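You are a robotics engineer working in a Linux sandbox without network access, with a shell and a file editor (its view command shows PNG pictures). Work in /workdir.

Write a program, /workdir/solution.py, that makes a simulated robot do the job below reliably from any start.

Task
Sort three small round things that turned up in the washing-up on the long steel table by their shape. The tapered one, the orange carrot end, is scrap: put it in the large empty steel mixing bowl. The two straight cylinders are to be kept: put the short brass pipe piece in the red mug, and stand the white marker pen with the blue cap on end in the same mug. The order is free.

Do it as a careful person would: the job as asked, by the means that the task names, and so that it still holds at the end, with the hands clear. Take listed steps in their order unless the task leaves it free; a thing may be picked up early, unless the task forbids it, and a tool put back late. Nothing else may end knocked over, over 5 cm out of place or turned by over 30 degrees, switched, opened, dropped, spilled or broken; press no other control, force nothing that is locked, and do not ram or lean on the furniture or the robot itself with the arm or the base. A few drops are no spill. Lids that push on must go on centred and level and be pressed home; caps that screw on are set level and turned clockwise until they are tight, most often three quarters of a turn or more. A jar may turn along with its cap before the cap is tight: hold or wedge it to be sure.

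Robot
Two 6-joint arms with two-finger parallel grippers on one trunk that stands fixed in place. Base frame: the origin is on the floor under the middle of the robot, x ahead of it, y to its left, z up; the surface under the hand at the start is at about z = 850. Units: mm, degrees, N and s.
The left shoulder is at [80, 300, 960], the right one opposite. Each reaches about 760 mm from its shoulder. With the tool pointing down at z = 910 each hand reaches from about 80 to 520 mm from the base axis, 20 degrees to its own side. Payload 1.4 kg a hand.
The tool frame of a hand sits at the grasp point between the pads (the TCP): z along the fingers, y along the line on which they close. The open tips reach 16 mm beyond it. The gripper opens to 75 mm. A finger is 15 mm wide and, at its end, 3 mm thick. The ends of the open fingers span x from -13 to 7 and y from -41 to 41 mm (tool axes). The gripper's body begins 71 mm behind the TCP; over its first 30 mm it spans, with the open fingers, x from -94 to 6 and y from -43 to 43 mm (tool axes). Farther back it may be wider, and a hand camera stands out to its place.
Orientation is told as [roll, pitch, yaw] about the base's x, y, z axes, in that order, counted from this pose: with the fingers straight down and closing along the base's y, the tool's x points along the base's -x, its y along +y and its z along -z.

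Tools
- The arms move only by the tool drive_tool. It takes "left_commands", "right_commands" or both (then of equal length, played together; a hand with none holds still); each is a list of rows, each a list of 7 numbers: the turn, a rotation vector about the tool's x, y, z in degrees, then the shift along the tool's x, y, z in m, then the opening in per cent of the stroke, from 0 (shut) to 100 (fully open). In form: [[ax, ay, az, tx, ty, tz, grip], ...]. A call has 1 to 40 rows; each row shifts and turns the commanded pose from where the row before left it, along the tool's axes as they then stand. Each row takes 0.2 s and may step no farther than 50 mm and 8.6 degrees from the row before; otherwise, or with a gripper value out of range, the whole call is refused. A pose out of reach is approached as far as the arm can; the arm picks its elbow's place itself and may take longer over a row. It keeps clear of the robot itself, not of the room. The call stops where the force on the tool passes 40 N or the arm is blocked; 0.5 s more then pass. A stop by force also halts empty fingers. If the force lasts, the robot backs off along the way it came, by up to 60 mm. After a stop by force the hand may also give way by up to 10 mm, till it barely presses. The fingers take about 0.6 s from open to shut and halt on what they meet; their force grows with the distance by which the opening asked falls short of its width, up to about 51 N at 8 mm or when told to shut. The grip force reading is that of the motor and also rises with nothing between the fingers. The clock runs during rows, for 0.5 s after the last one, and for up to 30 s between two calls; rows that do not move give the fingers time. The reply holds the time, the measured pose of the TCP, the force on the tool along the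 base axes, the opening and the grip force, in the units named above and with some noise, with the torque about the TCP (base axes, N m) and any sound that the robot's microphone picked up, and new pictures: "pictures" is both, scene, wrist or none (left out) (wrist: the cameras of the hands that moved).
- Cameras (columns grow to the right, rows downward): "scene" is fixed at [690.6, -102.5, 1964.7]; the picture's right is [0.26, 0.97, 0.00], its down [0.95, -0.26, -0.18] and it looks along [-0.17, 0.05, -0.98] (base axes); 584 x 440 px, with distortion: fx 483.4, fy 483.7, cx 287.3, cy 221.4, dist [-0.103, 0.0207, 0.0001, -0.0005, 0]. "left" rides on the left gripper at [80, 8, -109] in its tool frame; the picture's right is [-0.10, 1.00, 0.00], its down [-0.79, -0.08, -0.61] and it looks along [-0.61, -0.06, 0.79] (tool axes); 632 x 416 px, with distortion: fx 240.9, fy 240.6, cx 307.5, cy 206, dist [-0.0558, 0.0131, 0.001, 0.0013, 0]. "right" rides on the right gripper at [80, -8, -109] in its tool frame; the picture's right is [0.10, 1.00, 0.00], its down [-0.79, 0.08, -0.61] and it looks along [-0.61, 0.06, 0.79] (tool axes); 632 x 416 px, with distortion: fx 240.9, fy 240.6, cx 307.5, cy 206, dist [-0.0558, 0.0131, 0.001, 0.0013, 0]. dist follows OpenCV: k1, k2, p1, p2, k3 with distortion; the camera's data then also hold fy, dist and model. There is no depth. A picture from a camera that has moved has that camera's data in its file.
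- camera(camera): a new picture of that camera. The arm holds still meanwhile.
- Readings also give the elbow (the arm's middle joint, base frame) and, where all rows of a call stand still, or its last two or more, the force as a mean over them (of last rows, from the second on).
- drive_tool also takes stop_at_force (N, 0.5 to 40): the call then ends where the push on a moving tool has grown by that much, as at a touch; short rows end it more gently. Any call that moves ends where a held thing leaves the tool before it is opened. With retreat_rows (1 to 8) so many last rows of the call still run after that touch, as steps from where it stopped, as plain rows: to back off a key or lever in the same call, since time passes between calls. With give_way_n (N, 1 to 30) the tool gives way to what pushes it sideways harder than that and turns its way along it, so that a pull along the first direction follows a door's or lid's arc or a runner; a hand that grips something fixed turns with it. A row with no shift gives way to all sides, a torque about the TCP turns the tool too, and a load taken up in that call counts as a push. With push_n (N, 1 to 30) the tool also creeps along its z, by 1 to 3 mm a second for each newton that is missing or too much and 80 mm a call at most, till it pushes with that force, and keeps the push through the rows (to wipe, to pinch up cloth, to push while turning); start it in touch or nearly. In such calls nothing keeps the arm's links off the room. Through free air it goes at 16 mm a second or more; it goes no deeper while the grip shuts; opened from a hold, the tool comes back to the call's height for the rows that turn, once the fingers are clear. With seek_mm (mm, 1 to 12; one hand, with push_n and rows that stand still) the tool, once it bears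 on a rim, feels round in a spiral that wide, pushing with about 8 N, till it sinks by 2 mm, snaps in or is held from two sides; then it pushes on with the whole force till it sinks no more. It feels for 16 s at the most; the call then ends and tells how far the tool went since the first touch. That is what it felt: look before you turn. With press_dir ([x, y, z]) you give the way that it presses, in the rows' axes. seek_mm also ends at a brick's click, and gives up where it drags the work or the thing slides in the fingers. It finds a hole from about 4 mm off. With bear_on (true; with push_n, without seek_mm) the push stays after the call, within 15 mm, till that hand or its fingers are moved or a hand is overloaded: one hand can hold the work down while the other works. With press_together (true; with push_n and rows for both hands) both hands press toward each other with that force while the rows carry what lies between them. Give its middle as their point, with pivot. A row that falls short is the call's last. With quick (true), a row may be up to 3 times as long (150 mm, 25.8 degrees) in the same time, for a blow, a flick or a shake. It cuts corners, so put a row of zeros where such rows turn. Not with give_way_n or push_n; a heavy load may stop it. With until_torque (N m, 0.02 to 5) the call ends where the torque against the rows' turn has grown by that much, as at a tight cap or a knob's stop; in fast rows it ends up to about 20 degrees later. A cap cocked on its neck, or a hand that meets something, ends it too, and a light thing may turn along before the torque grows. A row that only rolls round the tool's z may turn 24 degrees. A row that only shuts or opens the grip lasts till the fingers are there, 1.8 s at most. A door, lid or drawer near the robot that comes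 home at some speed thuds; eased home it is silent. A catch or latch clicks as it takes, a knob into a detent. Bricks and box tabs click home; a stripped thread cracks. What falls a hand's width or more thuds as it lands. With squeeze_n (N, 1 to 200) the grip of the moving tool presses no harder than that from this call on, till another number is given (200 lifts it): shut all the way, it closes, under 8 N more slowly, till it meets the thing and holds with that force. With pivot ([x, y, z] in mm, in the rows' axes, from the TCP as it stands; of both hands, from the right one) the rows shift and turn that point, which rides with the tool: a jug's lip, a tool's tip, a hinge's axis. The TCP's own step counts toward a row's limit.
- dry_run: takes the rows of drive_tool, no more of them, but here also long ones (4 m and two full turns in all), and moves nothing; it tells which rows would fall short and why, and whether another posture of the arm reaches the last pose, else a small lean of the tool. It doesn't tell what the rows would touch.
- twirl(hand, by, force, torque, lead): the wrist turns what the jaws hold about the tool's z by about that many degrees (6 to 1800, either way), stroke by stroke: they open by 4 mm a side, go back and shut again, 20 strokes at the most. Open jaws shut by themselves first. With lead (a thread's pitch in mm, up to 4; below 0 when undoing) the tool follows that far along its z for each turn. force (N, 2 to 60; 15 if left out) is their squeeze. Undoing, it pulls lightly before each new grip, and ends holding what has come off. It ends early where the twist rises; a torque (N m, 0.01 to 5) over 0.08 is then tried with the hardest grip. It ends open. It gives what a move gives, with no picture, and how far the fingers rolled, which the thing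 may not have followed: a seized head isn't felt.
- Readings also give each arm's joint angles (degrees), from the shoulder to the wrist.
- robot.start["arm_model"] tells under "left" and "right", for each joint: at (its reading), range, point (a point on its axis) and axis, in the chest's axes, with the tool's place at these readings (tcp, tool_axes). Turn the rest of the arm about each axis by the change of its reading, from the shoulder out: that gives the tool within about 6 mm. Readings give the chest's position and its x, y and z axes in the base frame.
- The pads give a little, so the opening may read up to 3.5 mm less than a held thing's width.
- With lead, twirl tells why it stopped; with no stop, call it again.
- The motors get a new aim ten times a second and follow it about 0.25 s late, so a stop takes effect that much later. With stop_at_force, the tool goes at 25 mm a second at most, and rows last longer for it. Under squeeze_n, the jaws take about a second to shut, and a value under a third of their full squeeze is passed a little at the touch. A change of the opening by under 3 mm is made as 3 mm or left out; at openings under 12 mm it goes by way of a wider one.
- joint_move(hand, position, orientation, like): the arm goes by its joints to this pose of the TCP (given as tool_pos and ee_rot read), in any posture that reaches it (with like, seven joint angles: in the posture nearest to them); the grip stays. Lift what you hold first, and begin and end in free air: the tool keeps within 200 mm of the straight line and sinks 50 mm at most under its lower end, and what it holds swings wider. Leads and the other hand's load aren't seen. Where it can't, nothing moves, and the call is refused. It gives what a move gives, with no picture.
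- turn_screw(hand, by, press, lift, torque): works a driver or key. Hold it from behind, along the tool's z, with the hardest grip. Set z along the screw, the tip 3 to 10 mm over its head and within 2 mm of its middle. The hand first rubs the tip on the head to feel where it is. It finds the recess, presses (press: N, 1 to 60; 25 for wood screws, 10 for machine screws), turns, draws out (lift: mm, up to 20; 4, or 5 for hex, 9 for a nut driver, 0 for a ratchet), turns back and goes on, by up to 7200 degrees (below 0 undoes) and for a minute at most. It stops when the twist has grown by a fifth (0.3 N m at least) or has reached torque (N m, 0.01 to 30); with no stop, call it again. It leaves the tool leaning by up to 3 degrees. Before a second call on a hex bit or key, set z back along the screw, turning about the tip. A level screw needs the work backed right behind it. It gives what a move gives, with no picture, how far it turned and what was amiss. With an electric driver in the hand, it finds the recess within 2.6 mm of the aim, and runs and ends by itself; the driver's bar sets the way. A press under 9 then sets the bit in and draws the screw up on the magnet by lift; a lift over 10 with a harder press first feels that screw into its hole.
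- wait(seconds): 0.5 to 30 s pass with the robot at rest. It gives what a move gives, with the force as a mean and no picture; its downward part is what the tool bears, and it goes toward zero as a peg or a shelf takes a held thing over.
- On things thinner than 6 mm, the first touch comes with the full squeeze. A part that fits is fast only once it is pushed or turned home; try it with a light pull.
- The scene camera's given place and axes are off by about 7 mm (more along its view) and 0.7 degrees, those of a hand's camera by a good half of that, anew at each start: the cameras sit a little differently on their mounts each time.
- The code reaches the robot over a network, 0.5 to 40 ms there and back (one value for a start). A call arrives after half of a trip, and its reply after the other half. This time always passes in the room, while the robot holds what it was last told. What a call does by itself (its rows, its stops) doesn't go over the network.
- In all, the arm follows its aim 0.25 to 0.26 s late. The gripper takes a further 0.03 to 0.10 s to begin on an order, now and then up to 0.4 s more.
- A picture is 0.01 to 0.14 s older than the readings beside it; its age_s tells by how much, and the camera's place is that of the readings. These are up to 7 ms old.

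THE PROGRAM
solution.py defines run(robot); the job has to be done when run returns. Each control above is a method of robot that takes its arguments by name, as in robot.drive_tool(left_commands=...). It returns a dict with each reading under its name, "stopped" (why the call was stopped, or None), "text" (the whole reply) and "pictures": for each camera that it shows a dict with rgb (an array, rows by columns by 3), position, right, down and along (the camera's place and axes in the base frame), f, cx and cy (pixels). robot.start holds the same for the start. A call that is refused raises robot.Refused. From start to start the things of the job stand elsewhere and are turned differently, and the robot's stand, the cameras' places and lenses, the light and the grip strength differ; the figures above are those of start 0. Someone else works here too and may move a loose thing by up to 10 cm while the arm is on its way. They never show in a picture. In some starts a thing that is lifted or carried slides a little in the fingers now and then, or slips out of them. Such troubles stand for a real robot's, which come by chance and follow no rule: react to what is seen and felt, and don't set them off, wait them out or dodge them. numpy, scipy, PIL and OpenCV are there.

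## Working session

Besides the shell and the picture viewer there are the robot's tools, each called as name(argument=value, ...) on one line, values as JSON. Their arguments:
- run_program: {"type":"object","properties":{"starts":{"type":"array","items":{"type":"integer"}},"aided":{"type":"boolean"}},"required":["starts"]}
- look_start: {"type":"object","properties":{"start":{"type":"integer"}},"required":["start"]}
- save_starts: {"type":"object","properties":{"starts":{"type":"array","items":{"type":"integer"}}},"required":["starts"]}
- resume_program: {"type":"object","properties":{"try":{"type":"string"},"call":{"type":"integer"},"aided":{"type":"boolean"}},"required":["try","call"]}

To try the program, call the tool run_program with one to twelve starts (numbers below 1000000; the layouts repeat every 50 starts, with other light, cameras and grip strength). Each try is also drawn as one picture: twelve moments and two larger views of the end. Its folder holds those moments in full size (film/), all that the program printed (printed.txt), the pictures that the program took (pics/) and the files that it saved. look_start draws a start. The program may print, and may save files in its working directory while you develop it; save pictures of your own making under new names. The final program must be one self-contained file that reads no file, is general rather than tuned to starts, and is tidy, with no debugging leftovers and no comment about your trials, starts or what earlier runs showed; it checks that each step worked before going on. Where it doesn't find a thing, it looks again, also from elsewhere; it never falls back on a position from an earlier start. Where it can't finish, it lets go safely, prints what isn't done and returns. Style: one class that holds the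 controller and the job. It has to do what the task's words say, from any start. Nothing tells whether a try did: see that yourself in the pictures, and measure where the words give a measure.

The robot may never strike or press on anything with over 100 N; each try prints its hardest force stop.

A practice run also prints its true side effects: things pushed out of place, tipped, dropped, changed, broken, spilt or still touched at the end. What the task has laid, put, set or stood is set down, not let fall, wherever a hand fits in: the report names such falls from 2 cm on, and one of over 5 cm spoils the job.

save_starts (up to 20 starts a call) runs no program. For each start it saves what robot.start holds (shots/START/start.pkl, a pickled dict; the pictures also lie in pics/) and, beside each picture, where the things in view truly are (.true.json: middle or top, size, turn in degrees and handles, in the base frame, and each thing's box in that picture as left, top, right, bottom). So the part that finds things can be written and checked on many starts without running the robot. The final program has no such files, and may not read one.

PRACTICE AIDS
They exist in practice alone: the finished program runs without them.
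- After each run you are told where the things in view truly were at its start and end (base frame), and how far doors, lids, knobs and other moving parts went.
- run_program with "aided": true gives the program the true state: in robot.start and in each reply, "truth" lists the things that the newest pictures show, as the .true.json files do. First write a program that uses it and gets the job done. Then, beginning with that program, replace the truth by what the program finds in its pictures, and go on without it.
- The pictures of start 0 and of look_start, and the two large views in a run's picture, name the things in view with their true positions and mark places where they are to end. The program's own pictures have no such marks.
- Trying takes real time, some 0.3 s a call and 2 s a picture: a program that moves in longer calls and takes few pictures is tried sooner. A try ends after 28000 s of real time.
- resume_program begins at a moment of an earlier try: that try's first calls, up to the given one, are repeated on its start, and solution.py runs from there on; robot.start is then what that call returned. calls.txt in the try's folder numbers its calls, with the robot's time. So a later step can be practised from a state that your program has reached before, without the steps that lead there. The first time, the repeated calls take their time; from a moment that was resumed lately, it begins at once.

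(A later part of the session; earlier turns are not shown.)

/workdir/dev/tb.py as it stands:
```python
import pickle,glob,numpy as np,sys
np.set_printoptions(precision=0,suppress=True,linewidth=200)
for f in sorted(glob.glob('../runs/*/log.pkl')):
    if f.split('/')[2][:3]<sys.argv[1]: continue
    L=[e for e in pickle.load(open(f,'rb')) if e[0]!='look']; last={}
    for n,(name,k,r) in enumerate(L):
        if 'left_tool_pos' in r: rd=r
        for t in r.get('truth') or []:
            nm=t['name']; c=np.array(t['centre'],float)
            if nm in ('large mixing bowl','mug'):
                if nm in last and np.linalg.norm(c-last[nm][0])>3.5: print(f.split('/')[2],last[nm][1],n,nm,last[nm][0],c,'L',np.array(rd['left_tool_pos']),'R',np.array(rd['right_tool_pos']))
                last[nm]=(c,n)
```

run_program(starts=[50,51,52,54,56,57,66,70,76,77], aided=true)

```text
start 50: the program ran to its end; ended at 508 s after 230 calls; force stops 0; side effects: none; picture: runs/021_start50/film.png
truly, at the start (base frame, mm): carrot end middle [496.0, -54.0, 867.0], turned 44.0 degrees; large mixing bowl middle [558.0, -275.0, 908.0], turned -90.0 degrees; brass nipple middle [524.0, 16.0, 870.0], turned -145.0 degrees; mug middle [628.0, -21.0, 896.0], turned -164.0 degrees; marker pen middle [593.0, 231.0, 859.0], turned -76.0 degrees; stemmed glass middle [715.0, -455.0, 918.0], turned -90.0 degrees; brass stand middle [762.0, -195.0, 970.0], turned -82.0 degrees; teaspoon middle [815.0, -341.0, 971.0], turned -86.0 degrees; table spoon middle [820.0, -305.0, 1000.0], turned -110.0 degrees; long tongs middle [494.0, -627.0, 863.0], turned -77.0 degrees; serving spoon middle [687.0, -549.0, 1004.0], turned 99.0 degrees; table fork middle [820.0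, -316.0, 986.0], turned -96.0 degrees; serving spoon middle [650.0, -572.0, 993.0], turned 136.0 degrees; tongs arm middle [543.0, -640.0, 860.0], turned to -0.0 degrees (shut 0.0, open 14.0); table fork middle [811.0, -352.0, 1004.0], turned -68.0 degrees; table spoon middle [827.0, -348.0, 959.0], turned -65.0 degrees
truly, at the end (base frame, mm): carrot end middle [559.0, -275.0, 871.0], turned 21.0 degrees; large mixing bowl middle [558.0, -275.0, 908.0], turned -90.0 degrees; brass nipple middle [648.0, -18.0, 877.0], turned -77.0 degrees; mug middle [628.0, -22.0, 896.0], turned -165.0 degrees; marker pen middle [626.0, -8.0, 923.0], turned 142.0 degrees; griddle turner middle [573.0, -645.0, 996.0], turned -75.0 degrees; serving spoon middle [634.0, -607.0, 1000.0], turned 119.0 degrees; serving spoon middle [650.0, -572.0, 993.0], turned 136.0 degrees; serving spoon middle [658.0, -634.0, 997.0], turned 92.0 degrees; serving spoon middle [687.0, -549.0, 1004.0], turned 99.0 degrees; long tongs middle [494.0, -627.0, 863.0], turned -77.0 degrees; serving spoon middle [699.0, -575.0, 983.0], turned 75.0 degrees; tongs arm middle [543.0, -640.0, 860.0], turned to -0.0 degrees (shut 0.0, open 14.0); serving spoon middle [685.0, -657.0, 1000.0], turned -65.0 degrees; serving spoon middle [722.0, -644.0, 996.0], turned -10.0 degrees; tall steel pot middle [691.0, -599.0, 950.0], turned -90.0 degrees
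truly, parts that move: tongs arm turns from 0 (shut) to 14 (open) degrees: -0 at the start, -0 to -0 on the way, -0 at the end; sanitiser spray trigger turns from 0 (shut) to 20 (open) degrees: -0 at the start, -0 to -0 on the way, -0 at the end
['Setback: the pipe has moved', 'Setback: the pipe has moved', 'Setback: the fingers did not close on the pipe']

start 51: the program ran to its end; ended at 535 s after 251 calls; force stops 0; side effects: none; picture: runs/021_start51/film.png
truly, at the start (base frame, mm): carrot end middle [598.0, 11.0, 867.0], turned 7.0 degrees; large mixing bowl middle [558.0, -225.0, 908.0], turned -90.0 degrees; brass nipple middle [489.0, 77.0, 870.0], turned 77.0 degrees; mug middle [575.0, 132.0, 896.0], turned -104.0 degrees; marker pen middle [582.0, 255.0, 859.0], turned 150.0 degrees; long tongs middle [494.0, -577.0, 863.0], turned -77.0 degrees; tongs arm middle [543.0, -590.0, 860.0], turned to -0.0 degrees (shut 0.0, open 14.0); griddle turner middle [573.0, -595.0, 996.0], turned -75.0 degrees; sanitiser spray middle [550.0, 670.0, 985.0], turned 0.0 degrees; serving spoon middle [650.0, -522.0, 993.0], turned 136.0 degrees; serving spoon middle [634.0, -557.0, 1000.0], turned 119.0 degrees; stemmed glass middle [715.0, -405.0, 918.0], turned -90.0 degrees; serving spoon middle [687.0, -499.0, 1004.0], turned 99.0 degrees; tall steel pot middle [691.0, -549.0, 950.0], turned -90.0 degrees; serving spoon middle [658.0, -584.0, 997.0], turned 92.0 degrees
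truly, at the end (base frame, mm): carrot end middle [607.0, -205.0, 871.0], turned 30.0 degrees; large mixing bowl middle [558.0, -225.0, 908.0], turned -90.0 degrees; brass nipple middle [573.0, 145.0, 879.0], turned 106.0 degrees; mug middle [578.0, 132.0, 896.0], turned -104.0 degrees; marker pen middle [603.0, 148.0, 924.0], turned -122.0 degrees; griddle turner middle [573.0, -595.0, 996.0], turned -75.0 degrees; serving spoon middle [634.0, -557.0, 1000.0], turned 119.0 degrees; serving spoon middle [650.0, -522.0, 993.0], turned 136.0 degrees; sanitiser spray middle [550.0, 670.0, 985.0], turned 0.0 degrees; serving spoon middle [658.0, -584.0, 997.0], turned 92.0 degrees; long tongs middle [494.0, -577.0, 863.0], turned -77.0 degrees; serving spoon middle [687.0, -499.0, 1004.0], turned 99.0 degrees; tongs arm middle [543.0, -590.0, 860.0], turned to -0.0 degrees (shut 0.0, open 14.0); serving spoon middle [685.0, -607.0, 1000.0], turned -65.0 degrees; serving spoon middle [699.0, -525.0, 983.0], turned 75.0 degrees; serving spoon middle [722.0, -594.0, 996.0], turned -10.0 degrees
truly, parts that move: tongs arm turns from 0 (shut) to 14 (open) degrees: -0 at the start, -0 to -0 on the way, -0 at the end; sanitiser spray trigger turns from 0 (shut) to 20 (open) degrees: -0 at the start, -0 to -0 on the way, -0 at the end
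['Setback: a move of the left arm ended early (stopped in row 4 (left hand): the held thing left the tool; the commanded pose is now the measured one)', 'Setback: a move of the left arm ended early (stopped in row 4 (left hand): the held thing left the tool; the commanded pose is now the measured one)']

start 52: the program ran to its end; ended at 475 s after 218 calls; force stops 0; side effects: none; picture: runs/021_start52/film.png
truly, at the start (base frame, mm): carrot end middle [623.0, -43.0, 867.0], turned 113.0 degrees; large mixing bowl middle [608.0, -275.0, 908.0], turned -90.0 degrees; brass nipple middle [510.0, 107.0, 870.0], turned -148.0 degrees; mug middle [633.0, 57.0, 896.0], turned -17.0 degrees; marker pen middle [586.0, 196.0, 859.0], turned 154.0 degrees; sanitiser spray middle [600.0, 620.0, 985.0], turned 0.0 degrees; sanitiser spray trigger middle [563.0, 620.0, 1075.0], turned to -0.0 degrees (shut 0.0, open 20.0); long tongs middle [544.0, -627.0, 863.0], turned -77.0 degrees; tongs arm middle [593.0, -640.0, 860.0], turned to -0.0 degrees (shut 0.0, open 14.0)
truly, at the end (base frame, mm): carrot end middle [654.0, -261.0, 871.0], turned 125.0 degrees; large mixing bowl middle [608.0, -276.0, 908.0], turned -90.0 degrees; brass nipple middle [626.0, 56.0, 877.0], turned 151.0 degrees; mug middle [633.0, 57.0, 896.0], turned -17.0 degrees; marker pen middle [601.0, 74.0, 924.0], turned -120.0 degrees; sanitiser spray trigger middle [563.0, 620.0, 1075.0], turned to -0.0 degrees (shut 0.0, open 20.0); griddle turner middle [623.0, -645.0, 996.0], turned -75.0 degrees; serving spoon middle [684.0, -607.0, 1000.0], turned 119.0 degrees; sanitiser spray middle [600.0, 620.0, 985.0], turned 0.0 degrees; serving spoon middle [700.0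, -572.0, 993.0], turned 136.0 degrees; long tongs middle [544.0, -627.0, 863.0], turned -77.0 degrees; serving spoon middle [708.0, -634.0, 997.0], turned 92.0 degrees; serving spoon middle [737.0, -549.0, 1004.0], turned 99.0 degrees; tongs arm middle [593.0, -640.0, 860.0], turned to -0.0 degrees (shut 0.0, open 14.0); serving spoon middle [749.0, -576.0, 982.0], turned 75.0 degrees; serving spoon middle [735.0, -657.0, 1000.0], turned -65.0 degrees
truly, parts that move: sanitiser spray trigger turns from 0 (shut) to 20 (open) degrees: -0 at the start, -0 to -0 on the way, -0 at the end; tongs arm turns from 0 (shut) to 14 (open) degrees: -0 at the start, -0 to -0 on the way, -0 at the end
['Setback: the pipe has moved']

start 54: the program ran to its end; ended at 393 s after 186 calls; force stops 0; side effects: none; picture: runs/021_start54/film.png
truly, at the start (base frame, mm): carrot end middle [514.0, 40.0, 867.0], turned 38.0 degrees; large mixing bowl middle [558.0, -275.0, 908.0], turned -90.0 degrees; brass nipple middle [503.0, 107.0, 870.0], turned 18.0 degrees; mug middle [611.0, 77.0, 896.0], turned -84.0 degrees; marker pen middle [552.0, 207.0, 859.0], turned 128.0 degrees; stemmed glass middle [715.0, -455.0, 918.0], turned -90.0 degrees; brass stand middle [762.0, -195.0, 970.0], turned -82.0 degrees; long tongs middle [494.0, -627.0, 863.0], turned -77.0 degrees; teaspoon middle [815.0, -341.0, 971.0], turned -86.0 degrees; table spoon middle [820.0, -305.0, 1000.0], turned -110.0 degrees; serving spoon middle [687.0, -549.0, 1004.0], turned 99.0 degrees; table fork middle [820.0, -316.0, 986.0], turned -96.0 degrees; tongs arm middle [543.0, -640.0, 860.0], turned to -0.0 degrees (shut 0.0, open 14.0); serving spoon middle [650.0,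 -572.0, 993.0], turned 136.0 degrees; table fork middle [811.0, -352.0, 1004.0], turned -68.0 degrees; griddle turner middle [573.0, -645.0, 996.0], turned -75.0 degrees
truly, at the end (base frame, mm): carrot end middle [554.0, -278.0, 871.0], turned -12.0 degrees; large mixing bowl middle [558.0, -275.0, 908.0], turned -90.0 degrees; brass nipple middle [620.0, 91.0, 877.0], turned -8.0 degrees; mug middle [611.0, 77.0, 896.0], turned -85.0 degrees; marker pen middle [591.0, 98.0, 924.0], turned 55.0 degrees; griddle turner middle [573.0, -645.0, 996.0], turned -75.0 degrees; serving spoon middle [634.0, -607.0, 1000.0], turned 119.0 degrees; serving spoon middle [650.0, -572.0, 993.0], turned 136.0 degrees; serving spoon middle [658.0, -634.0, 997.0], turned 92.0 degrees; serving spoon middle [687.0, -549.0, 1004.0], turned 99.0 degrees; long tongs middle [494.0, -627.0, 863.0], turned -77.0 degrees; tongs arm middle [543.0, -640.0, 860.0], turned to -0.0 degrees (shut 0.0, open 14.0); serving spoon middle [699.0, -575.0, 983.0], turned 75.0 degrees; serving spoon middle [685.0, -657.0, 1000.0], turned -65.0 degrees; serving spoon middle [722.0, -644.0, 996.0], turned -10.0 degrees; tall steel pot middle [691.0, -599.0, 950.0], turned -90.0 degrees
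truly, parts that move: tongs arm turns from 0 (shut) to 14 (open) degrees: -0 at the start, -0 to -0 on the way, -0 at the end; sanitiser spray trigger turns from 0 (shut) to 20 (open) degrees: -0 at the start, -0 to -0 on the way, -0 at the end
['Setback: the pipe has moved']

start 56: the program ran to its end; ended at 345 s after 170 calls; force stops 0; side effects: none; picture: runs/021_start56/film.png
truly, at the start (base frame, mm): carrot end middle [470.0, -63.0, 867.0], turned -78.0 degrees; large mixing bowl middle [558.0, -325.0, 908.0], turned -90.0 degrees; brass nipple middle [537.0, -18.0, 870.0], turned 85.0 degrees; mug middle [636.0, -59.0, 896.0], turned -82.0 degrees; marker pen middle [482.0, 121.0, 859.0], turned 123.0 degrees; brass stand middle [762.0, -245.0, 970.0], turned -82.0 degrees; stemmed glass middle [715.0, -505.0, 918.0], turned -90.0 degrees; sanitiser spray middle [550.0, 570.0, 985.0], turned 0.0 degrees; table spoon middle [820.0, -355.0, 1000.0], turned -110.0 degrees; sanitiser spray trigger middle [513.0, 570.0, 1075.0], turned to -0.0 degrees (shut 0.0, open 20.0); table fork middle [820.0, -366.0, 986.0], turned -96.0 degrees; teaspoon middle [815.0, -391.0, 971.0], turned -86.0 degrees; table fork middle [811.0, -402.0, 1004.0], turned -68.0 degrees; table spoon middle [827.0, -398.0, 959.0], turned -65.0 degrees; serving spoon middle [687.0, -599.0, 1004.0], turned 99.0 degrees; teaspoon middle [829.0, -411.0, 990.0], turned -63.0 degrees
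truly, at the end (base frame, mm): carrot end middle [561.0, -326.0, 871.0], turned -91.0 degrees; large mixing bowl middle [558.0, -325.0, 908.0], turned -90.0 degrees; brass nipple middle [645.0, -39.0, 877.0], turned 115.0 degrees; mug middle [636.0, -59.0, 896.0], turned -82.0 degrees; marker pen middle [638.0, -57.0, 919.0], turned 161.0 degrees; sanitiser spray trigger middle [513.0, 570.0, 1075.0], turned to -0.0 degrees (shut 0.0, open 20.0); sanitiser spray middle [550.0, 570.0, 985.0], turned 0.0 degrees; griddle turner middle [573.0, -695.0, 996.0], turned -75.0 degrees; serving spoon middle [634.0, -657.0, 1000.0], turned 119.0 degrees; serving spoon middle [650.0, -622.0, 993.0], turned 136.0 degrees; serving spoon middle [687.0, -599.0, 1004.0], turned 99.0 degrees; serving spoon middle [658.0, -684.0, 997.0], turned 92.0 degrees; long tongs middle [494.0, -677.0, 863.0], turned -77.0 degrees; serving spoon middle [699.0, -625.0, 983.0], turned 75.0 degrees; tongs arm middle [543.0, -690.0, 860.0], turned to -0.0 degrees (shut 0.0, open 14.0); serving spoon middle [685.0, -707.0, 1000.0], turned -66.0 degrees
truly, parts that move: sanitiser spray trigger turns from 0 (shut) to 20 (open) degrees: -0 at the start, -0 to -0 on the way, -0 at the end; tongs arm turns from 0 (shut) to 14 (open) degrees: -0 at the start, -0 to -0 on the way, -0 at the end
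[]

start 57: the program ran to its end; ended at 553 s after 271 calls; force stops 0; side effects: none; picture: runs/021_start57/film.png
truly, at the start (base frame, mm): carrot end middle [470.0, -52.0, 867.0], turned 76.0 degrees; large mixing bowl middle [558.0, -325.0, 908.0], turned -90.0 degrees; brass nipple middle [595.0, 73.0, 870.0], turned -84.0 degrees; mug middle [614.0, -30.0, 896.0], turned 154.0 degrees; marker pen middle [584.0, 173.0, 859.0], turned -18.0 degrees; brass stand middle [762.0, -245.0, 970.0], turned -82.0 degrees; stemmed glass middle [715.0, -505.0, 918.0], turned -90.0 degrees; sanitiser spray middle [550.0, 570.0, 985.0], turned 0.0 degrees; table spoon middle [820.0, -355.0, 1000.0], turned -110.0 degrees; sanitiser spray trigger middle [513.0, 570.0, 1075.0], turned to -0.0 degrees (shut 0.0, open 20.0); table fork middle [820.0, -366.0, 986.0], turned -96.0 degrees; teaspoon middle [815.0, -391.0, 971.0], turned -86.0 degrees; table fork middle [811.0, -402.0, 1004.0], turned -68.0 degrees; table spoon middle [827.0, -398.0, 959.0], turned -65.0 degrees; serving spoon middle [687.0, -599.0, 1004.0], turned 99.0 degrees; teaspoon middle [829.0, -411.0, 990.0], turned -63.0 degrees
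truly, at the end (base frame, mm): carrot end middle [557.0, -326.0, 871.0], turned 63.0 degrees; large mixing bowl middle [558.0, -325.0, 908.0], turned -90.0 degrees; brass nipple middle [618.0, -42.0, 871.0], turned -88.0 degrees; mug middle [609.0, -30.0, 896.0], turned 152.0 degrees; marker pen middle [633.0, -36.0, 923.0], turned -72.0 degrees; sanitiser spray trigger middle [513.0, 570.0, 1075.0], turned to -0.0 degrees (shut 0.0, open 20.0); sanitiser spray middle [550.0, 570.0, 985.0], turned 0.0 degrees; griddle turner middle [573.0, -695.0, 996.0], turned -75.0 degrees; serving spoon middle [634.0, -657.0, 1000.0], turned 119.0 degrees; serving spoon middle [650.0, -622.0, 993.0], turned 136.0 degrees; serving spoon middle [687.0, -599.0, 1004.0], turned 99.0 degrees; serving spoon middle [658.0, -684.0, 997.0], turned 92.0 degrees; long tongs middle [494.0, -677.0, 863.0], turned -77.0 degrees; serving spoon middle [699.0, -625.0, 983.0], turned 75.0 degrees; tongs arm middle [543.0, -690.0, 860.0], turned to -0.0 degrees (shut 0.0, open 14.0); serving spoon middle [685.0, -707.0, 1000.0], turned -66.0 degrees
truly, parts that move: sanitiser spray trigger turns from 0 (shut) to 20 (open) degrees: -0 at the start, -0 to -0 on the way, -0 at the end; tongs arm turns from 0 (shut) to 14 (open) degrees: -0 at the start, -0 to -0 on the way, -0 at the end
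['Setback: the pen has moved', 'Setback: a move of the left arm ended early (stopped in row 4 (left hand): the held thing left the tool; the commanded pose is now the measured one)', 'Setback: a move of the left arm ended early (stopped in row 4 (left hand): the held thing left the tool; the commanded pose is now the measured one)', 'Setback: the left hand is held up']

start 66: the program ran to its end; ended at 541 s after 242 calls; force stops 0; side effects: none; picture: runs/021_start66/film.png
truly, at the start (base frame, mm): carrot end middle [528.0, -25.0, 867.0], turned 142.0 degrees; large mixing bowl middle [608.0, -275.0, 908.0], turned -90.0 degrees; brass nipple middle [524.0, 104.0, 870.0], turned 166.0 degrees; mug middle [664.0, -11.0, 896.0], turned -159.0 degrees; marker pen middle [555.0, 263.0, 859.0], turned -50.0 degrees; sanitiser spray middle [600.0, 620.0, 985.0], turned 0.0 degrees; long tongs middle [544.0, -627.0, 863.0], turned -77.0 degrees; tongs arm middle [593.0, -640.0, 860.0], turned to -0.0 degrees (shut 0.0, open 14.0)
truly, at the end (base frame, mm): carrot end middle [655.0, -293.0, 871.0], turned 127.0 degrees; large mixing bowl middle [608.0, -275.0, 908.0], turned -90.0 degrees; brass nipple middle [672.0, -9.0, 871.0], turned 74.0 degrees; mug middle [664.0, -11.0, 896.0], turned -159.0 degrees; marker pen middle [669.0, 8.0, 919.0], turned 2.0 degrees; griddle turner middle [623.0, -645.0, 996.0], turned -75.0 degrees; serving spoon middle [684.0, -607.0, 1000.0], turned 119.0 degrees; sanitiser spray middle [600.0, 620.0, 985.0], turned 0.0 degrees; serving spoon middle [700.0, -572.0, 993.0], turned 136.0 degrees; long tongs middle [544.0, -627.0, 863.0], turned -77.0 degrees; serving spoon middle [708.0, -634.0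, 997.0], turned 92.0 degrees; serving spoon middle [737.0, -549.0, 1004.0], turned 99.0 degrees; tongs arm middle [593.0, -640.0, 860.0], turned to -0.0 degrees (shut 0.0, open 14.0); serving spoon middle [749.0, -575.0, 983.0], turned 75.0 degrees; serving spoon middle [735.0, -657.0, 1000.0], turned -66.0 degrees; tall steel pot middle [741.0, -599.0, 950.0], turned -90.0 degrees
truly, parts that move: tongs arm turns from 0 (shut) to 14 (open) degrees: -0 at the start, -0 to -0 on the way, -0 at the end; sanitiser spray trigger turns from 0 (shut) to 20 (open) degrees: -0 at the start, -0 to -0 on the way, -0 at the end
['Setback: the pipe has moved', 'Setback: a move of the left arm ended early (stopped in row 9 (left hand): the held thing left the tool; the commanded pose is now the measured one)', 'Setback: a move of the left arm ended early (stopped in row 9 (left hand): the held thing left the tool; the commanded pose is now the measured one)']

start 70: the program ran to its end; ended at 415 s after 193 calls; force stops 0; side effects: none; picture: runs/021_start70/film.png
truly, at the start (base frame, mm): carrot end middle [468.0, -67.0, 867.0], turned 67.0 degrees; large mixing bowl middle [558.0, -325.0, 908.0], turned -90.0 degrees; brass nipple middle [462.0, 6.0, 870.0], turned 141.0 degrees; mug middle [623.0, -34.0, 896.0], turned -96.0 degrees; marker pen middle [587.0, 87.0, 859.0], turned -165.0 degrees; brass stand middle [762.0, -245.0, 970.0], turned -82.0 degrees; stemmed glass middle [715.0, -505.0, 918.0], turned -90.0 degrees; sanitiser spray middle [550.0, 570.0, 985.0], turned 0.0 degrees; table spoon middle [820.0, -355.0, 1000.0], turned -110.0 degrees; sanitiser spray trigger middle [513.0, 570.0, 1075.0], turned to -0.0 degrees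 (shut 0.0, open 20.0); table fork middle [820.0, -366.0, 986.0], turned -96.0 degrees; teaspoon middle [815.0, -391.0, 971.0], turned -86.0 degrees; table fork middle [811.0, -402.0, 1004.0], turned -68.0 degrees; table spoon middle [827.0, -398.0, 959.0], turned -65.0 degrees; serving spoon middle [687.0, -599.0, 1004.0], turned 99.0 degrees; teaspoon middle [829.0, -411.0, 990.0], turned -63.0 degrees
truly, at the end (base frame, mm): carrot end middle [561.0, -329.0, 871.0], turned 13.0 degrees; large mixing bowl middle [558.0, -325.0, 908.0], turned -90.0 degrees; brass nipple middle [633.0, -13.0, 877.0], turned 170.0 degrees; mug middle [623.0, -38.0, 896.0], turned -92.0 degrees; marker pen middle [613.0, -14.0, 920.0], turned 113.0 degrees; sanitiser spray trigger middle [513.0, 570.0, 1075.0], turned to -0.0 degrees (shut 0.0, open 20.0); sanitiser spray middle [550.0, 570.0, 985.0], turned 0.0 degrees; griddle turner middle [573.0, -695.0, 996.0], turned -75.0 degrees; serving spoon middle [634.0, -657.0, 1000.0], turned 119.0 degrees; serving spoon middle [650.0, -622.0, 993.0], turned 136.0 degrees; serving spoon middle [687.0, -599.0, 1004.0], turned 99.0 degrees; serving spoon middle [658.0, -684.0, 997.0], turned 92.0 degrees; long tongs middle [494.0, -677.0, 863.0], turned -77.0 degrees; serving spoon middle [699.0, -625.0, 983.0], turned 75.0 degrees; tongs arm middle [543.0, -690.0, 860.0], turned to -0.0 degrees (shut 0.0, open 14.0); serving spoon middle [685.0, -707.0, 1000.0], turned -65.0 degrees
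truly, parts that move: sanitiser spray trigger turns from 0 (shut) to 20 (open) degrees: -0 at the start, -0 to -0 on the way, -0 at the end; tongs arm turns from 0 (shut) to 14 (open) degrees: -0 at the start, -0 to -0 on the way, -0 at the end
['Setback: a move of the left arm ended early (stopped in row 4 (left hand): the held thing left the tool; the commanded pose is now the measured one)']

start 76: the program ran to its end; ended at 445 s after 219 calls; force stops 0; side effects: none; picture: runs/021_start76/film.png
truly, at the start (base frame, mm): carrot end middle [593.0, 85.0, 867.0], turned 78.0 degrees; large mixing bowl middle [608.0, -225.0, 908.0], turned -90.0 degrees; brass nipple middle [516.0, 96.0, 870.0], turned 50.0 degrees; mug middle [693.0, 67.0, 896.0], turned 99.0 degrees; marker pen middle [629.0, 204.0, 859.0], turned 1.0 degrees; long tongs middle [544.0, -577.0, 863.0], turned -77.0 degrees; tongs arm middle [593.0, -590.0, 860.0], turned to -0.0 degrees (shut 0.0, open 14.0); sanitiser spray middle [600.0, 670.0, 985.0], turned 0.0 degrees; griddle turner middle [623.0, -595.0, 996.0], turned -75.0 degrees
truly, at the end (base frame, mm): carrot end middle [659.0, -216.0, 871.0], turned 58.0 degrees; large mixing bowl middle [608.0, -225.0, 908.0], turned -90.0 degrees; brass nipple middle [707.0, 43.0, 877.0], turned 107.0 degrees; mug middle [692.0, 67.0, 896.0], turned 102.0 degrees; marker pen middle [678.0, 58.0, 924.0], turned 47.0 degrees; griddle turner middle [623.0, -595.0, 996.0], turned -75.0 degrees; serving spoon middle [684.0, -557.0, 1000.0], turned 119.0 degrees; serving spoon middle [700.0, -522.0, 993.0], turned 136.0 degrees; long tongs middle [544.0, -577.0, 863.0], turned -77.0 degrees; sanitiser spray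 middle [600.0, 670.0, 985.0], turned 0.0 degrees; serving spoon middle [708.0, -584.0, 997.0], turned 92.0 degrees; tongs arm middle [593.0, -590.0, 860.0], turned to -0.0 degrees (shut 0.0, open 14.0); serving spoon middle [737.0, -499.0, 1004.0], turned 99.0 degrees; serving spoon middle [735.0, -607.0, 1000.0], turned -66.0 degrees; serving spoon middle [749.0, -525.0, 983.0], turned 75.0 degrees; table fork middle [617.0, -815.0, 970.0], turned 103.0 degrees
truly, parts that move: tongs arm turns from 0 (shut) to 14 (open) degrees: -0 at the start, -0 to -0 on the way, -0 at the end; sanitiser spray trigger turns from 0 (shut) to 20 (open) degrees: -0 at the start, -0 to -0 on the way, -0 at the end
[]

start 77: the program ran to its end; ended at 446 s after 217 calls; force stops 0; side effects: none; picture: runs/021_start77/film.png
truly, at the start (base frame, mm): carrot end middle [462.0, 60.0, 867.0], turned -174.0 degrees; large mixing bowl middle [558.0, -275.0, 908.0], turned -90.0 degrees; brass nipple middle [466.0, 172.0, 870.0], turned -93.0 degrees; mug middle [617.0, 22.0, 896.0], turned 94.0 degrees; marker pen middle [599.0, 229.0, 859.0], turned 173.0 degrees; stemmed glass middle [715.0, -455.0, 918.0], turned -90.0 degrees; brass stand middle [762.0, -195.0, 970.0], turned -82.0 degrees; long tongs middle [494.0, -627.0, 863.0], turned -77.0 degrees; teaspoon middle [815.0, -341.0, 971.0], turned -86.0 degrees; table spoon middle [820.0, -305.0, 1000.0], turned -110.0 degrees; serving spoon middle [687.0, -549.0, 1004.0], turned 99.0 degrees; table fork middle [820.0, -316.0, 986.0], turned -96.0 degrees; tongs arm middle [543.0, -640.0, 860.0], turned to -0.0 degrees (shut 0.0, open 14.0); serving spoon middle [650.0, -572.0, 993.0],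 turned 136.0 degrees; table fork middle [811.0, -352.0, 1004.0], turned -68.0 degrees; griddle turner middle [573.0, -645.0, 996.0], turned -75.0 degrees
truly, at the end (base frame, mm): carrot end middle [562.0, -274.0, 871.0], turned 164.0 degrees; large mixing bowl middle [558.0, -275.0, 908.0], turned -90.0 degrees; brass nipple middle [627.0, 1.0, 877.0], turned -25.0 degrees; mug middle [616.0, 19.0, 896.0], turned 98.0 degrees; marker pen middle [600.0, 5.0, 924.0], turned -118.0 degrees; griddle turner middle [573.0, -645.0, 996.0], turned -75.0 degrees; serving spoon middle [634.0, -607.0, 1000.0], turned 119.0 degrees; serving spoon middle [650.0, -572.0, 993.0], turned 136.0 degrees; serving spoon middle [658.0, -634.0, 997.0], turned 92.0 degrees; serving spoon middle [687.0, -549.0, 1004.0], turned 99.0 degrees; long tongs middle [494.0, -627.0, 863.0], turned -77.0 degrees; serving spoon middle [699.0, -575.0, 983.0], turned 75.0 degrees; tongs arm middle [543.0, -640.0, 860.0], turned to -0.0 degrees (shut 0.0, open 14.0); serving spoon middle [685.0, -657.0, 1000.0], turned -66.0 degrees; serving spoon middle [722.0, -644.0, 996.0], turned -10.0 degrees; tall steel pot middle [691.0, -599.0, 950.0], turned -90.0 degrees
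truly, parts that move: tongs arm turns from 0 (shut) to 14 (open) degrees: -0 at the start, -0 to -0 on the way, -0 at the end; sanitiser spray trigger turns from 0 (shut) to 20 (open) degrees: -0 at the start, -0 to -0 on the way, -0 at the end
[]
```

```bash
cd /workdir/runs; cut -c1-210 021_start50/out.txt | grep -v -E "route|mug masses" | sed -n 15,62p; echo; grep -B22 -A22 "held up" 021_start57/out.txt | grep -v route | cut -c1-230; cd ../dev; python3 tmv.py 021 | grep -v SLIP; python3 tb.py 021
```

```text
[40] PLAN (1.9s)
[41] opening right 52 -> 51.9 f=0.0
[41] APPROACH right pipe->mug sc=5.1 p=[521.7  17.5 891.8] az=-6 tilt=54 way=[-38.6   4.1  52.2] q=[ 42.  42.  80.  18. -37.  37.] op=51.6 yaw=0.0 stroke=None
[45] t=113 look right gone=[] carrot[3.7 0.9] mug[3. 2.] pen[-0.1  0.3] pipe[3.2 0.9] (1.0s)
[49] t=118 look right gone=['pipe'] carrot[3.5 0.7] mug[3.  1.5] pen[ 0.1 -0. ] (0.8s)
[50] t=118 look scene gone=[] mug[3.  1.4] pen[ 0.2 -0.1] pipe[3.8 0.6] (0.4s)
Setback: the pipe has moved
[56] t=139 look scene gone=[] carrot[3.7 0.5] mug[3.  1.4] pen[ 0.1 -0.2] pipe[3.5 0.9] (0.3s)
[56] t=139 look scene gone=[] carrot[3.8 0.5] mug[3.  1.4] pen[ 0.1 -0.2] pipe[3.3 0.8] (0.6s)
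[56] PLAN (1.1s)
[57] opening right 43 -> 42.9 f=0.0
[57] APPROACH right pipe->mug sc=-6.7 p=[545.3 -63.1 891.3] az=-6 tilt=56 way=[-37.9  15.7  50.4] q=[ 38.  45.  77.  22. -48.  18.] op=42.6 yaw=0.0 stroke=None
[61] t=160 look right gone=[] carrot[3.8 0.8] mug[2.9 1.7] pen[-0.  -0.1] pipe[3.4 0.6] (0.9s)
[64] t=164 look right gone=[] carrot[4.  0.3] mug[2.9 1. ] pipe(LYING)[95.8 -8.7] (0.8s)
Setback: the pipe has moved
[70] t=186 look scene gone=[] carrot[4.1 0.2] mug[3. 1.] pen[ 0.1 -0.5] pipe[3.  0.8] (0.4s)
[70] t=186 look scene gone=[] carrot[4.1 0.1] mug[3. 1.] pen[ 0.1 -0.6] pipe[3.  0.8] (0.5s)
[70] PLAN (1.1s)
[71] opening left 43 -> 42.9 f=0.1
[71] APPROACH left pipe->mug sc=-4.5 p=[545.  -63.1 891.3] az=-6 tilt=56 way=[-37.9  15.7  50.4] q=[-37.  40.  88.  -5.  10. -41.] op=42.6 yaw=0.0 stroke=None
[75] t=201 look left gone=[] carrot[3.9 1.3] mug[2.9 1.3] pen[0.2 0.1] pipe[3.1 1.1] (0.9s)
[78] t=204 look left gone=[] carrot[3.8 1.3] mug[3.1 1.2] pipe[3.1 1.1] (0.9s)
[81] t=208 look left gone=[] carrot[3.9 1.2] mug[3.1 1.2] pipe[3.1 1. ] (0.9s)
    settle tol=1.5 n=1 bias=[ 0.8 -0.4  0.4] miss=[-1.  -0.1  0.4] rot=[-0.1  0.2  0.2]
  -> True
[83] opening left 0 -> 0.0 f=11.4
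[84] opening left 43 -> 42.9 f=0.1
Setback: the fingers did not close on the pipe
[92] t=230 look scene gone=[] carrot[4.  1.1] mug[3.1 1.3] pen[ 0.4 -0. ] pipe[3.  1.5] (0.5s)
[92] t=230 look scene gone=[] carrot[4. 1.] mug[3.1 1.3] pen[ 0.4 -0.1] pipe[3.1 1.4] (0.5s)
[92] PLAN (0.5s)
[93] opening left 43 -> 42.9 f=0.0
[93] APPROACH left pipe->mug sc=-14.0 p=[546.2 -78.9 891.2] az=-72 tilt=60 way=[-13.1  40.5  49.1] q=[-29.  48.  73.   7. -38.  21.] op=42.6 yaw=0.0 stroke=None
[97] t=245 look left gone=[] carrot[3.7 0.9] mug[2.9 1.7] pipe[3.6 1.4] (0.8s)
[101] t=250 look left gone=[] carrot[3.7 0.8] pipe[3.4 1.3] (0.8s)
[104] t=253 look left gone=[] carrot[3.6 0.7] pipe[3.4 1.3] (0.7s)
    settle tol=1.5 n=0 bias=[-0.6 -0.4 -0.1] miss=[0.1 0.2 1.2] rot=[-0.2  0.  -0. ]
  -> True
[105] opening left 0 -> 21.6 f=44.8
[110] t=261 look left gone=[] carrot[3.8 0.5] mug[2.9 2.7] | held c=[16.5 -0.5 16.4] ax=[-86.6   0.1 -50. ] op=21.6 err=[3.5 1.7 0.6] true=[530. -48. 920.] (2.5s)
[110] APPROACH left mug-> sc=-6.5 p=[658.  -17.9 934.2] az=-24 tilt=56 way=[-16.7   7.4  67.6] q=[-28.  59.  42.  23.   1.  -6.] op=None yaw=0.0 stroke=None
[114] t=275 look left gone=[] mug[3.2 1.9] | held c=[16.4 -0.6 16.1] ax=[-86.6   0.  -50. ] op=21.6 err=[ 2.8  1.5 -0.1] true=[639. -12. 970.] (0.6s)
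[118] t=280 look left gone=[] mug[3.3 2.6] | held c=[16.1  1.8 16.4] ax=[-86.6  -0.1 -50. ] op=21.6 err=[ 4.9  4.3 -0.4] true=[652. -20. 940.] (0.5s)
    settle tol=2.0 n=3 bias=[ 2.3 -1.9  0.6] miss=[0.7 0.5 3. ] rot=[-0.1 -0.1 -0.1]
  -> True
[125] opening left 29 -> 28.5 f=0.0
[133] t=307 look scene gone=[] carrot[3.8 0.4] mug[2.4 3.2] pen[-0.4  0.2] (0.2s)
[133] t=307 look scene gone=[] carrot[3.8 0.4] mug[2.6 2.5] pen[-0.6  0.2] (0.3s)

[196] t=412 look left gone=[] | held c=[41.5  0.9  0.2] ax=[-97.7   1.   21.1] op=22.4 err=[1.2 1.8 2.2] true=[503. 177. 903.] (0.3s)
[197] opening right 75 -> 74.6 f=0.0
[199] t=422 look right gone=[] mug[-2.7  0.9] | held c=[41.5  0.9  0.2] ax=[-97.7   1.   21.1] op=22.4 err=[0.9 2.5 1.6] true=[503. 177. 903.] (0.4s)
[199] APPROACH left mug-> sc=4.7 p=[613.7 -59.6 962.9] az=-60 tilt=84 way=[ 25.  -0. 105.] q=[-26.  47.  82. -34. -32.   3.] op=None yaw=0.0 stroke=None
[203] t=438 look left gone=[] | held c=[41.5  0.9  0.2] ax=[-97.7   1.   21.1] op=22.4 err=[2.3 0.  4.2] true=[ 635.  -55. 1023.] (3.4s)
[204] t=438 look right gone=[] mug[-2.8  0.9] | held c=[41.5  0.9  0.2] ax=[-97.7   1.   21.1] op=22.4 err=[2.3 0.  5.2] true=[ 635.  -55. 1022.] (0.3s)
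    SIDE c=[47.   0.7 -3. ] ax=[-97.6   1.   21.9] foot=[ -2.1   4.  102. ] relerr=[3.1 2.2 0. ] (0.0s)
    settle tol=2.5 n=2 bias=[-4.  -2.6 -1.5] miss=[0.9 1.5 3.1] rot=[-0.1 -1.1  0.3]
[211] t=449 look left gone=[] | held c=[47.   0.7 -3. ] ax=[-97.6   1.   21.9] op=22.4 err=[-0.6  1.5  0.6] true=[615. -56. 976.] (3.5s)
[212] t=449 look right gone=[] mug[-2. -0.] | held c=[47.   0.7 -3. ] ax=[-97.6   1.   21.9] op=22.4 err=[-0.6  1.5  0.6] true=[615. -56. 976.] (0.2s)
    SIDE c=[48.7  0.7 -3.2] ax=[-97.3   1.1  22.9] foot=[-22.4   2.   54.8] relerr=[ 1.2  1.9 -1.1] (0.0s)
  -> False
[212] APPROACH left mug-> sc=5.4 p=[607.  -51.9 970.8] az=-78 tilt=88 way=[ 23.8  -7.7 105. ] q=[-22.  53.  72. -34. -54.   2.] op=None yaw=0.0 stroke=None
[219] t=463 look left gone=[] | held c=[48.7  0.7 -3.2] ax=[-97.3   1.1  22.9] op=22.4 err=[ 2.9  4.3 -2.2] true=[ 627.  -60. 1031.] (3.4s)
[220] t=463 look right gone=[] mug[-1.2  0.3] | held c=[48.7  0.7 -3.2] ax=[-97.3   1.1  22.9] op=22.4 err=[ 2.9  4.3 -3.2] true=[ 627.  -60. 1032.] (0.2s)
    SIDE c=[48.3  0.6 -3.4] ax=[-97.5   1.1  22.4] foot=[ -0.2  -1.1 108.1] relerr=[ 3.9  4.2 -2.7] (0.0s)
[226] t=473 look left gone=[] | held c=[48.3  0.6 -3.4] ax=[-97.5   1.1  22.4] op=22.4 err=[ 1.7  4.6 -0.9] true=[606. -51. 975.] (3.3s)
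[227] t=473 look right gone=[] mug[0.5 0.4] | held c=[48.3  0.6 -3.4] ax=[-97.5   1.1  22.4] op=22.4 err=[ 2.7  4.6 -0.9] true=[605. -51. 975.] (0.2s)
    SIDE c=[48.4  0.6 -3. ] ax=[-97.2   1.1  23.5] foot=[-21.1   7.6  52.7] relerr=[ 2.3  3.8 -1. ] (0.0s)
Setback: the left hand is held up
[239] opening right 75 -> 74.6 f=0.0
[241] t=496 look right gone=[] mug[1.  0.8] | held c=[48.4  0.6 -3. ] ax=[-97.2   1.1  23.5] op=22.4 err=[ 4.2  5.4 -3.1] true=[ 627.  -60. 1030.] (0.4s)
[242] t=496 look scene gone=[] carrot[-2.  -1.3] mug[-0.4  0.3] | held c=[48.4  0.6 -3. ] ax=[-97.2   1.1  23.5] op=22.4 err=[ 4.2  5.4 -3.1] true=[ 627.  -60. 1030.] (0.3s)
[243] opening right 75 -> 74.6 f=0.0
[245] t=502 look right gone=[] mug[-0.5  0.3] | held c=[48.4  0.6 -3. ] ax=[-97.2   1.1  23.5] op=22.4 err=[ 3.5  4.7 -3.5] true=[ 628.  -59. 1030.] (0.4s)
[245] APPROACH left mug-> sc=20.6 p=[636.1 -36.  970.4] az=-78 tilt=88 way=[ -7.7 -23.8 105. ] q=[-19.  59.  61. -28. -57.   3.] op=None yaw=0.0 stroke=None
[247] t=504 look left gone=[] | held c=[48.4  0.6 -3. ] ax=[-97.2   1.1  23.5] op=22.4 err=[ 2.1  2.8 -2.5] true=[ 626.  -59. 1024.] (3.5s)
[248] t=504 look right gone=[] mug[-0.6  0.3] | held c=[48.4  0.6 -3. ] ax=[-97.2   1.1  23.5] op=22.4 err=[ 2.1  2.8 -2.5] true=[ 626.  -59. 1024.] (0.2s)
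    SIDE c=[47.7  0.5 -2.3] ax=[-97.3   1.2  23.1] foot=[ -0.4  -1.9 101.1] relerr=[ 2.8  1.8 -1.9] (0.0s)
[252] t=512 look left gone=[] | held c=[47.7  0.5 -2.3] ax=[-97.3   1.2  23.1] op=22.4 err=[ 3.   4.2 -2.4] true=[631. -37. 977.] (3.4s)
[253] t=512 look right gone=[] mug[-0.7  0.2] | held c=[47.7  0.5 -2.3] ax=[-97.3   1.2  23.1] op=22.4 err=[ 3.   3.2 -1.4] true=[631. -36. 976.] (0.2s)
    SIDE c=[47.5  0.5 -2.1] ax=[-97.1   1.2  24. ] foot=[ 5.9 22.4 53.9] relerr=[ 3.7  2.8 -1.2] (0.0s)
  -> True
[259] t=522 look right gone=[] mug[-0.6  0.3] | held c=[47.5  0.5 -2.1] ax=[-97.1   1.2  24. ] op=22.4 err=[ 2.4  2.1 -0.7] true=[632. -34. 925.] (0.2s)
    SIDE c=[47.5  0.5 -2.7] ax=[-97.1   1.2  23.9] foot=[ 6.6 23.8  3.3] relerr=[ 2.9  2.4 -0.7] (0.0s)
[260] opening left 38 -> 38.3 f=0.0
[271] t=553 look scene gone=[] carrot[-2.  -1.3] (0.1s)
    mug masses {'pipe': array([-6.2,  0.3]), 'pen': array([0., 0.])} true [ -6.  -4. -25.]
021_start50 46 45 brass nipple [524.  16. 870.] -> [539. -40. 870.] d 58 depth 89.0 near 69
021_start50 47 46 brass nipple [539. -40. 870.] -> [547. -67. 870.] d 28 depth 97.0 near 83
021_start50 83 82 brass nipple [547. -67. 870.] -> [545. -86. 870.] d 19 depth 95.0 near 26
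021_start52 45 44 brass nipple [510. 107. 870.] -> [544. 155. 870.] d 59 depth 44.0 near 89
021_start54 46 45 brass nipple [503. 107. 870.] -> [515. 168. 870.] d 62 depth 65.0 near 76
021_start66 45 44 brass nipple [524. 104. 870.] -> [593.  41. 870.] d 93 depth 93.0 near 88
021_start66 173 172 marker pen [555. 263. 859.] -> [535. 247. 859.] d 26 depth 35.0 near 46
021_start70 55 54 brass nipple [462.   6. 870.] -> [476.   4. 871.] d 14 depth 26.0 near 31
021_start70 133 132 marker pen [587.  87. 859.] -> [592. 120. 860.] d 33 depth 142.0 near 49
021_start77 97 96 carrot end [491.  36. 877.] -> [504.  26. 878.] d 16 depth 54.0 near 9
```

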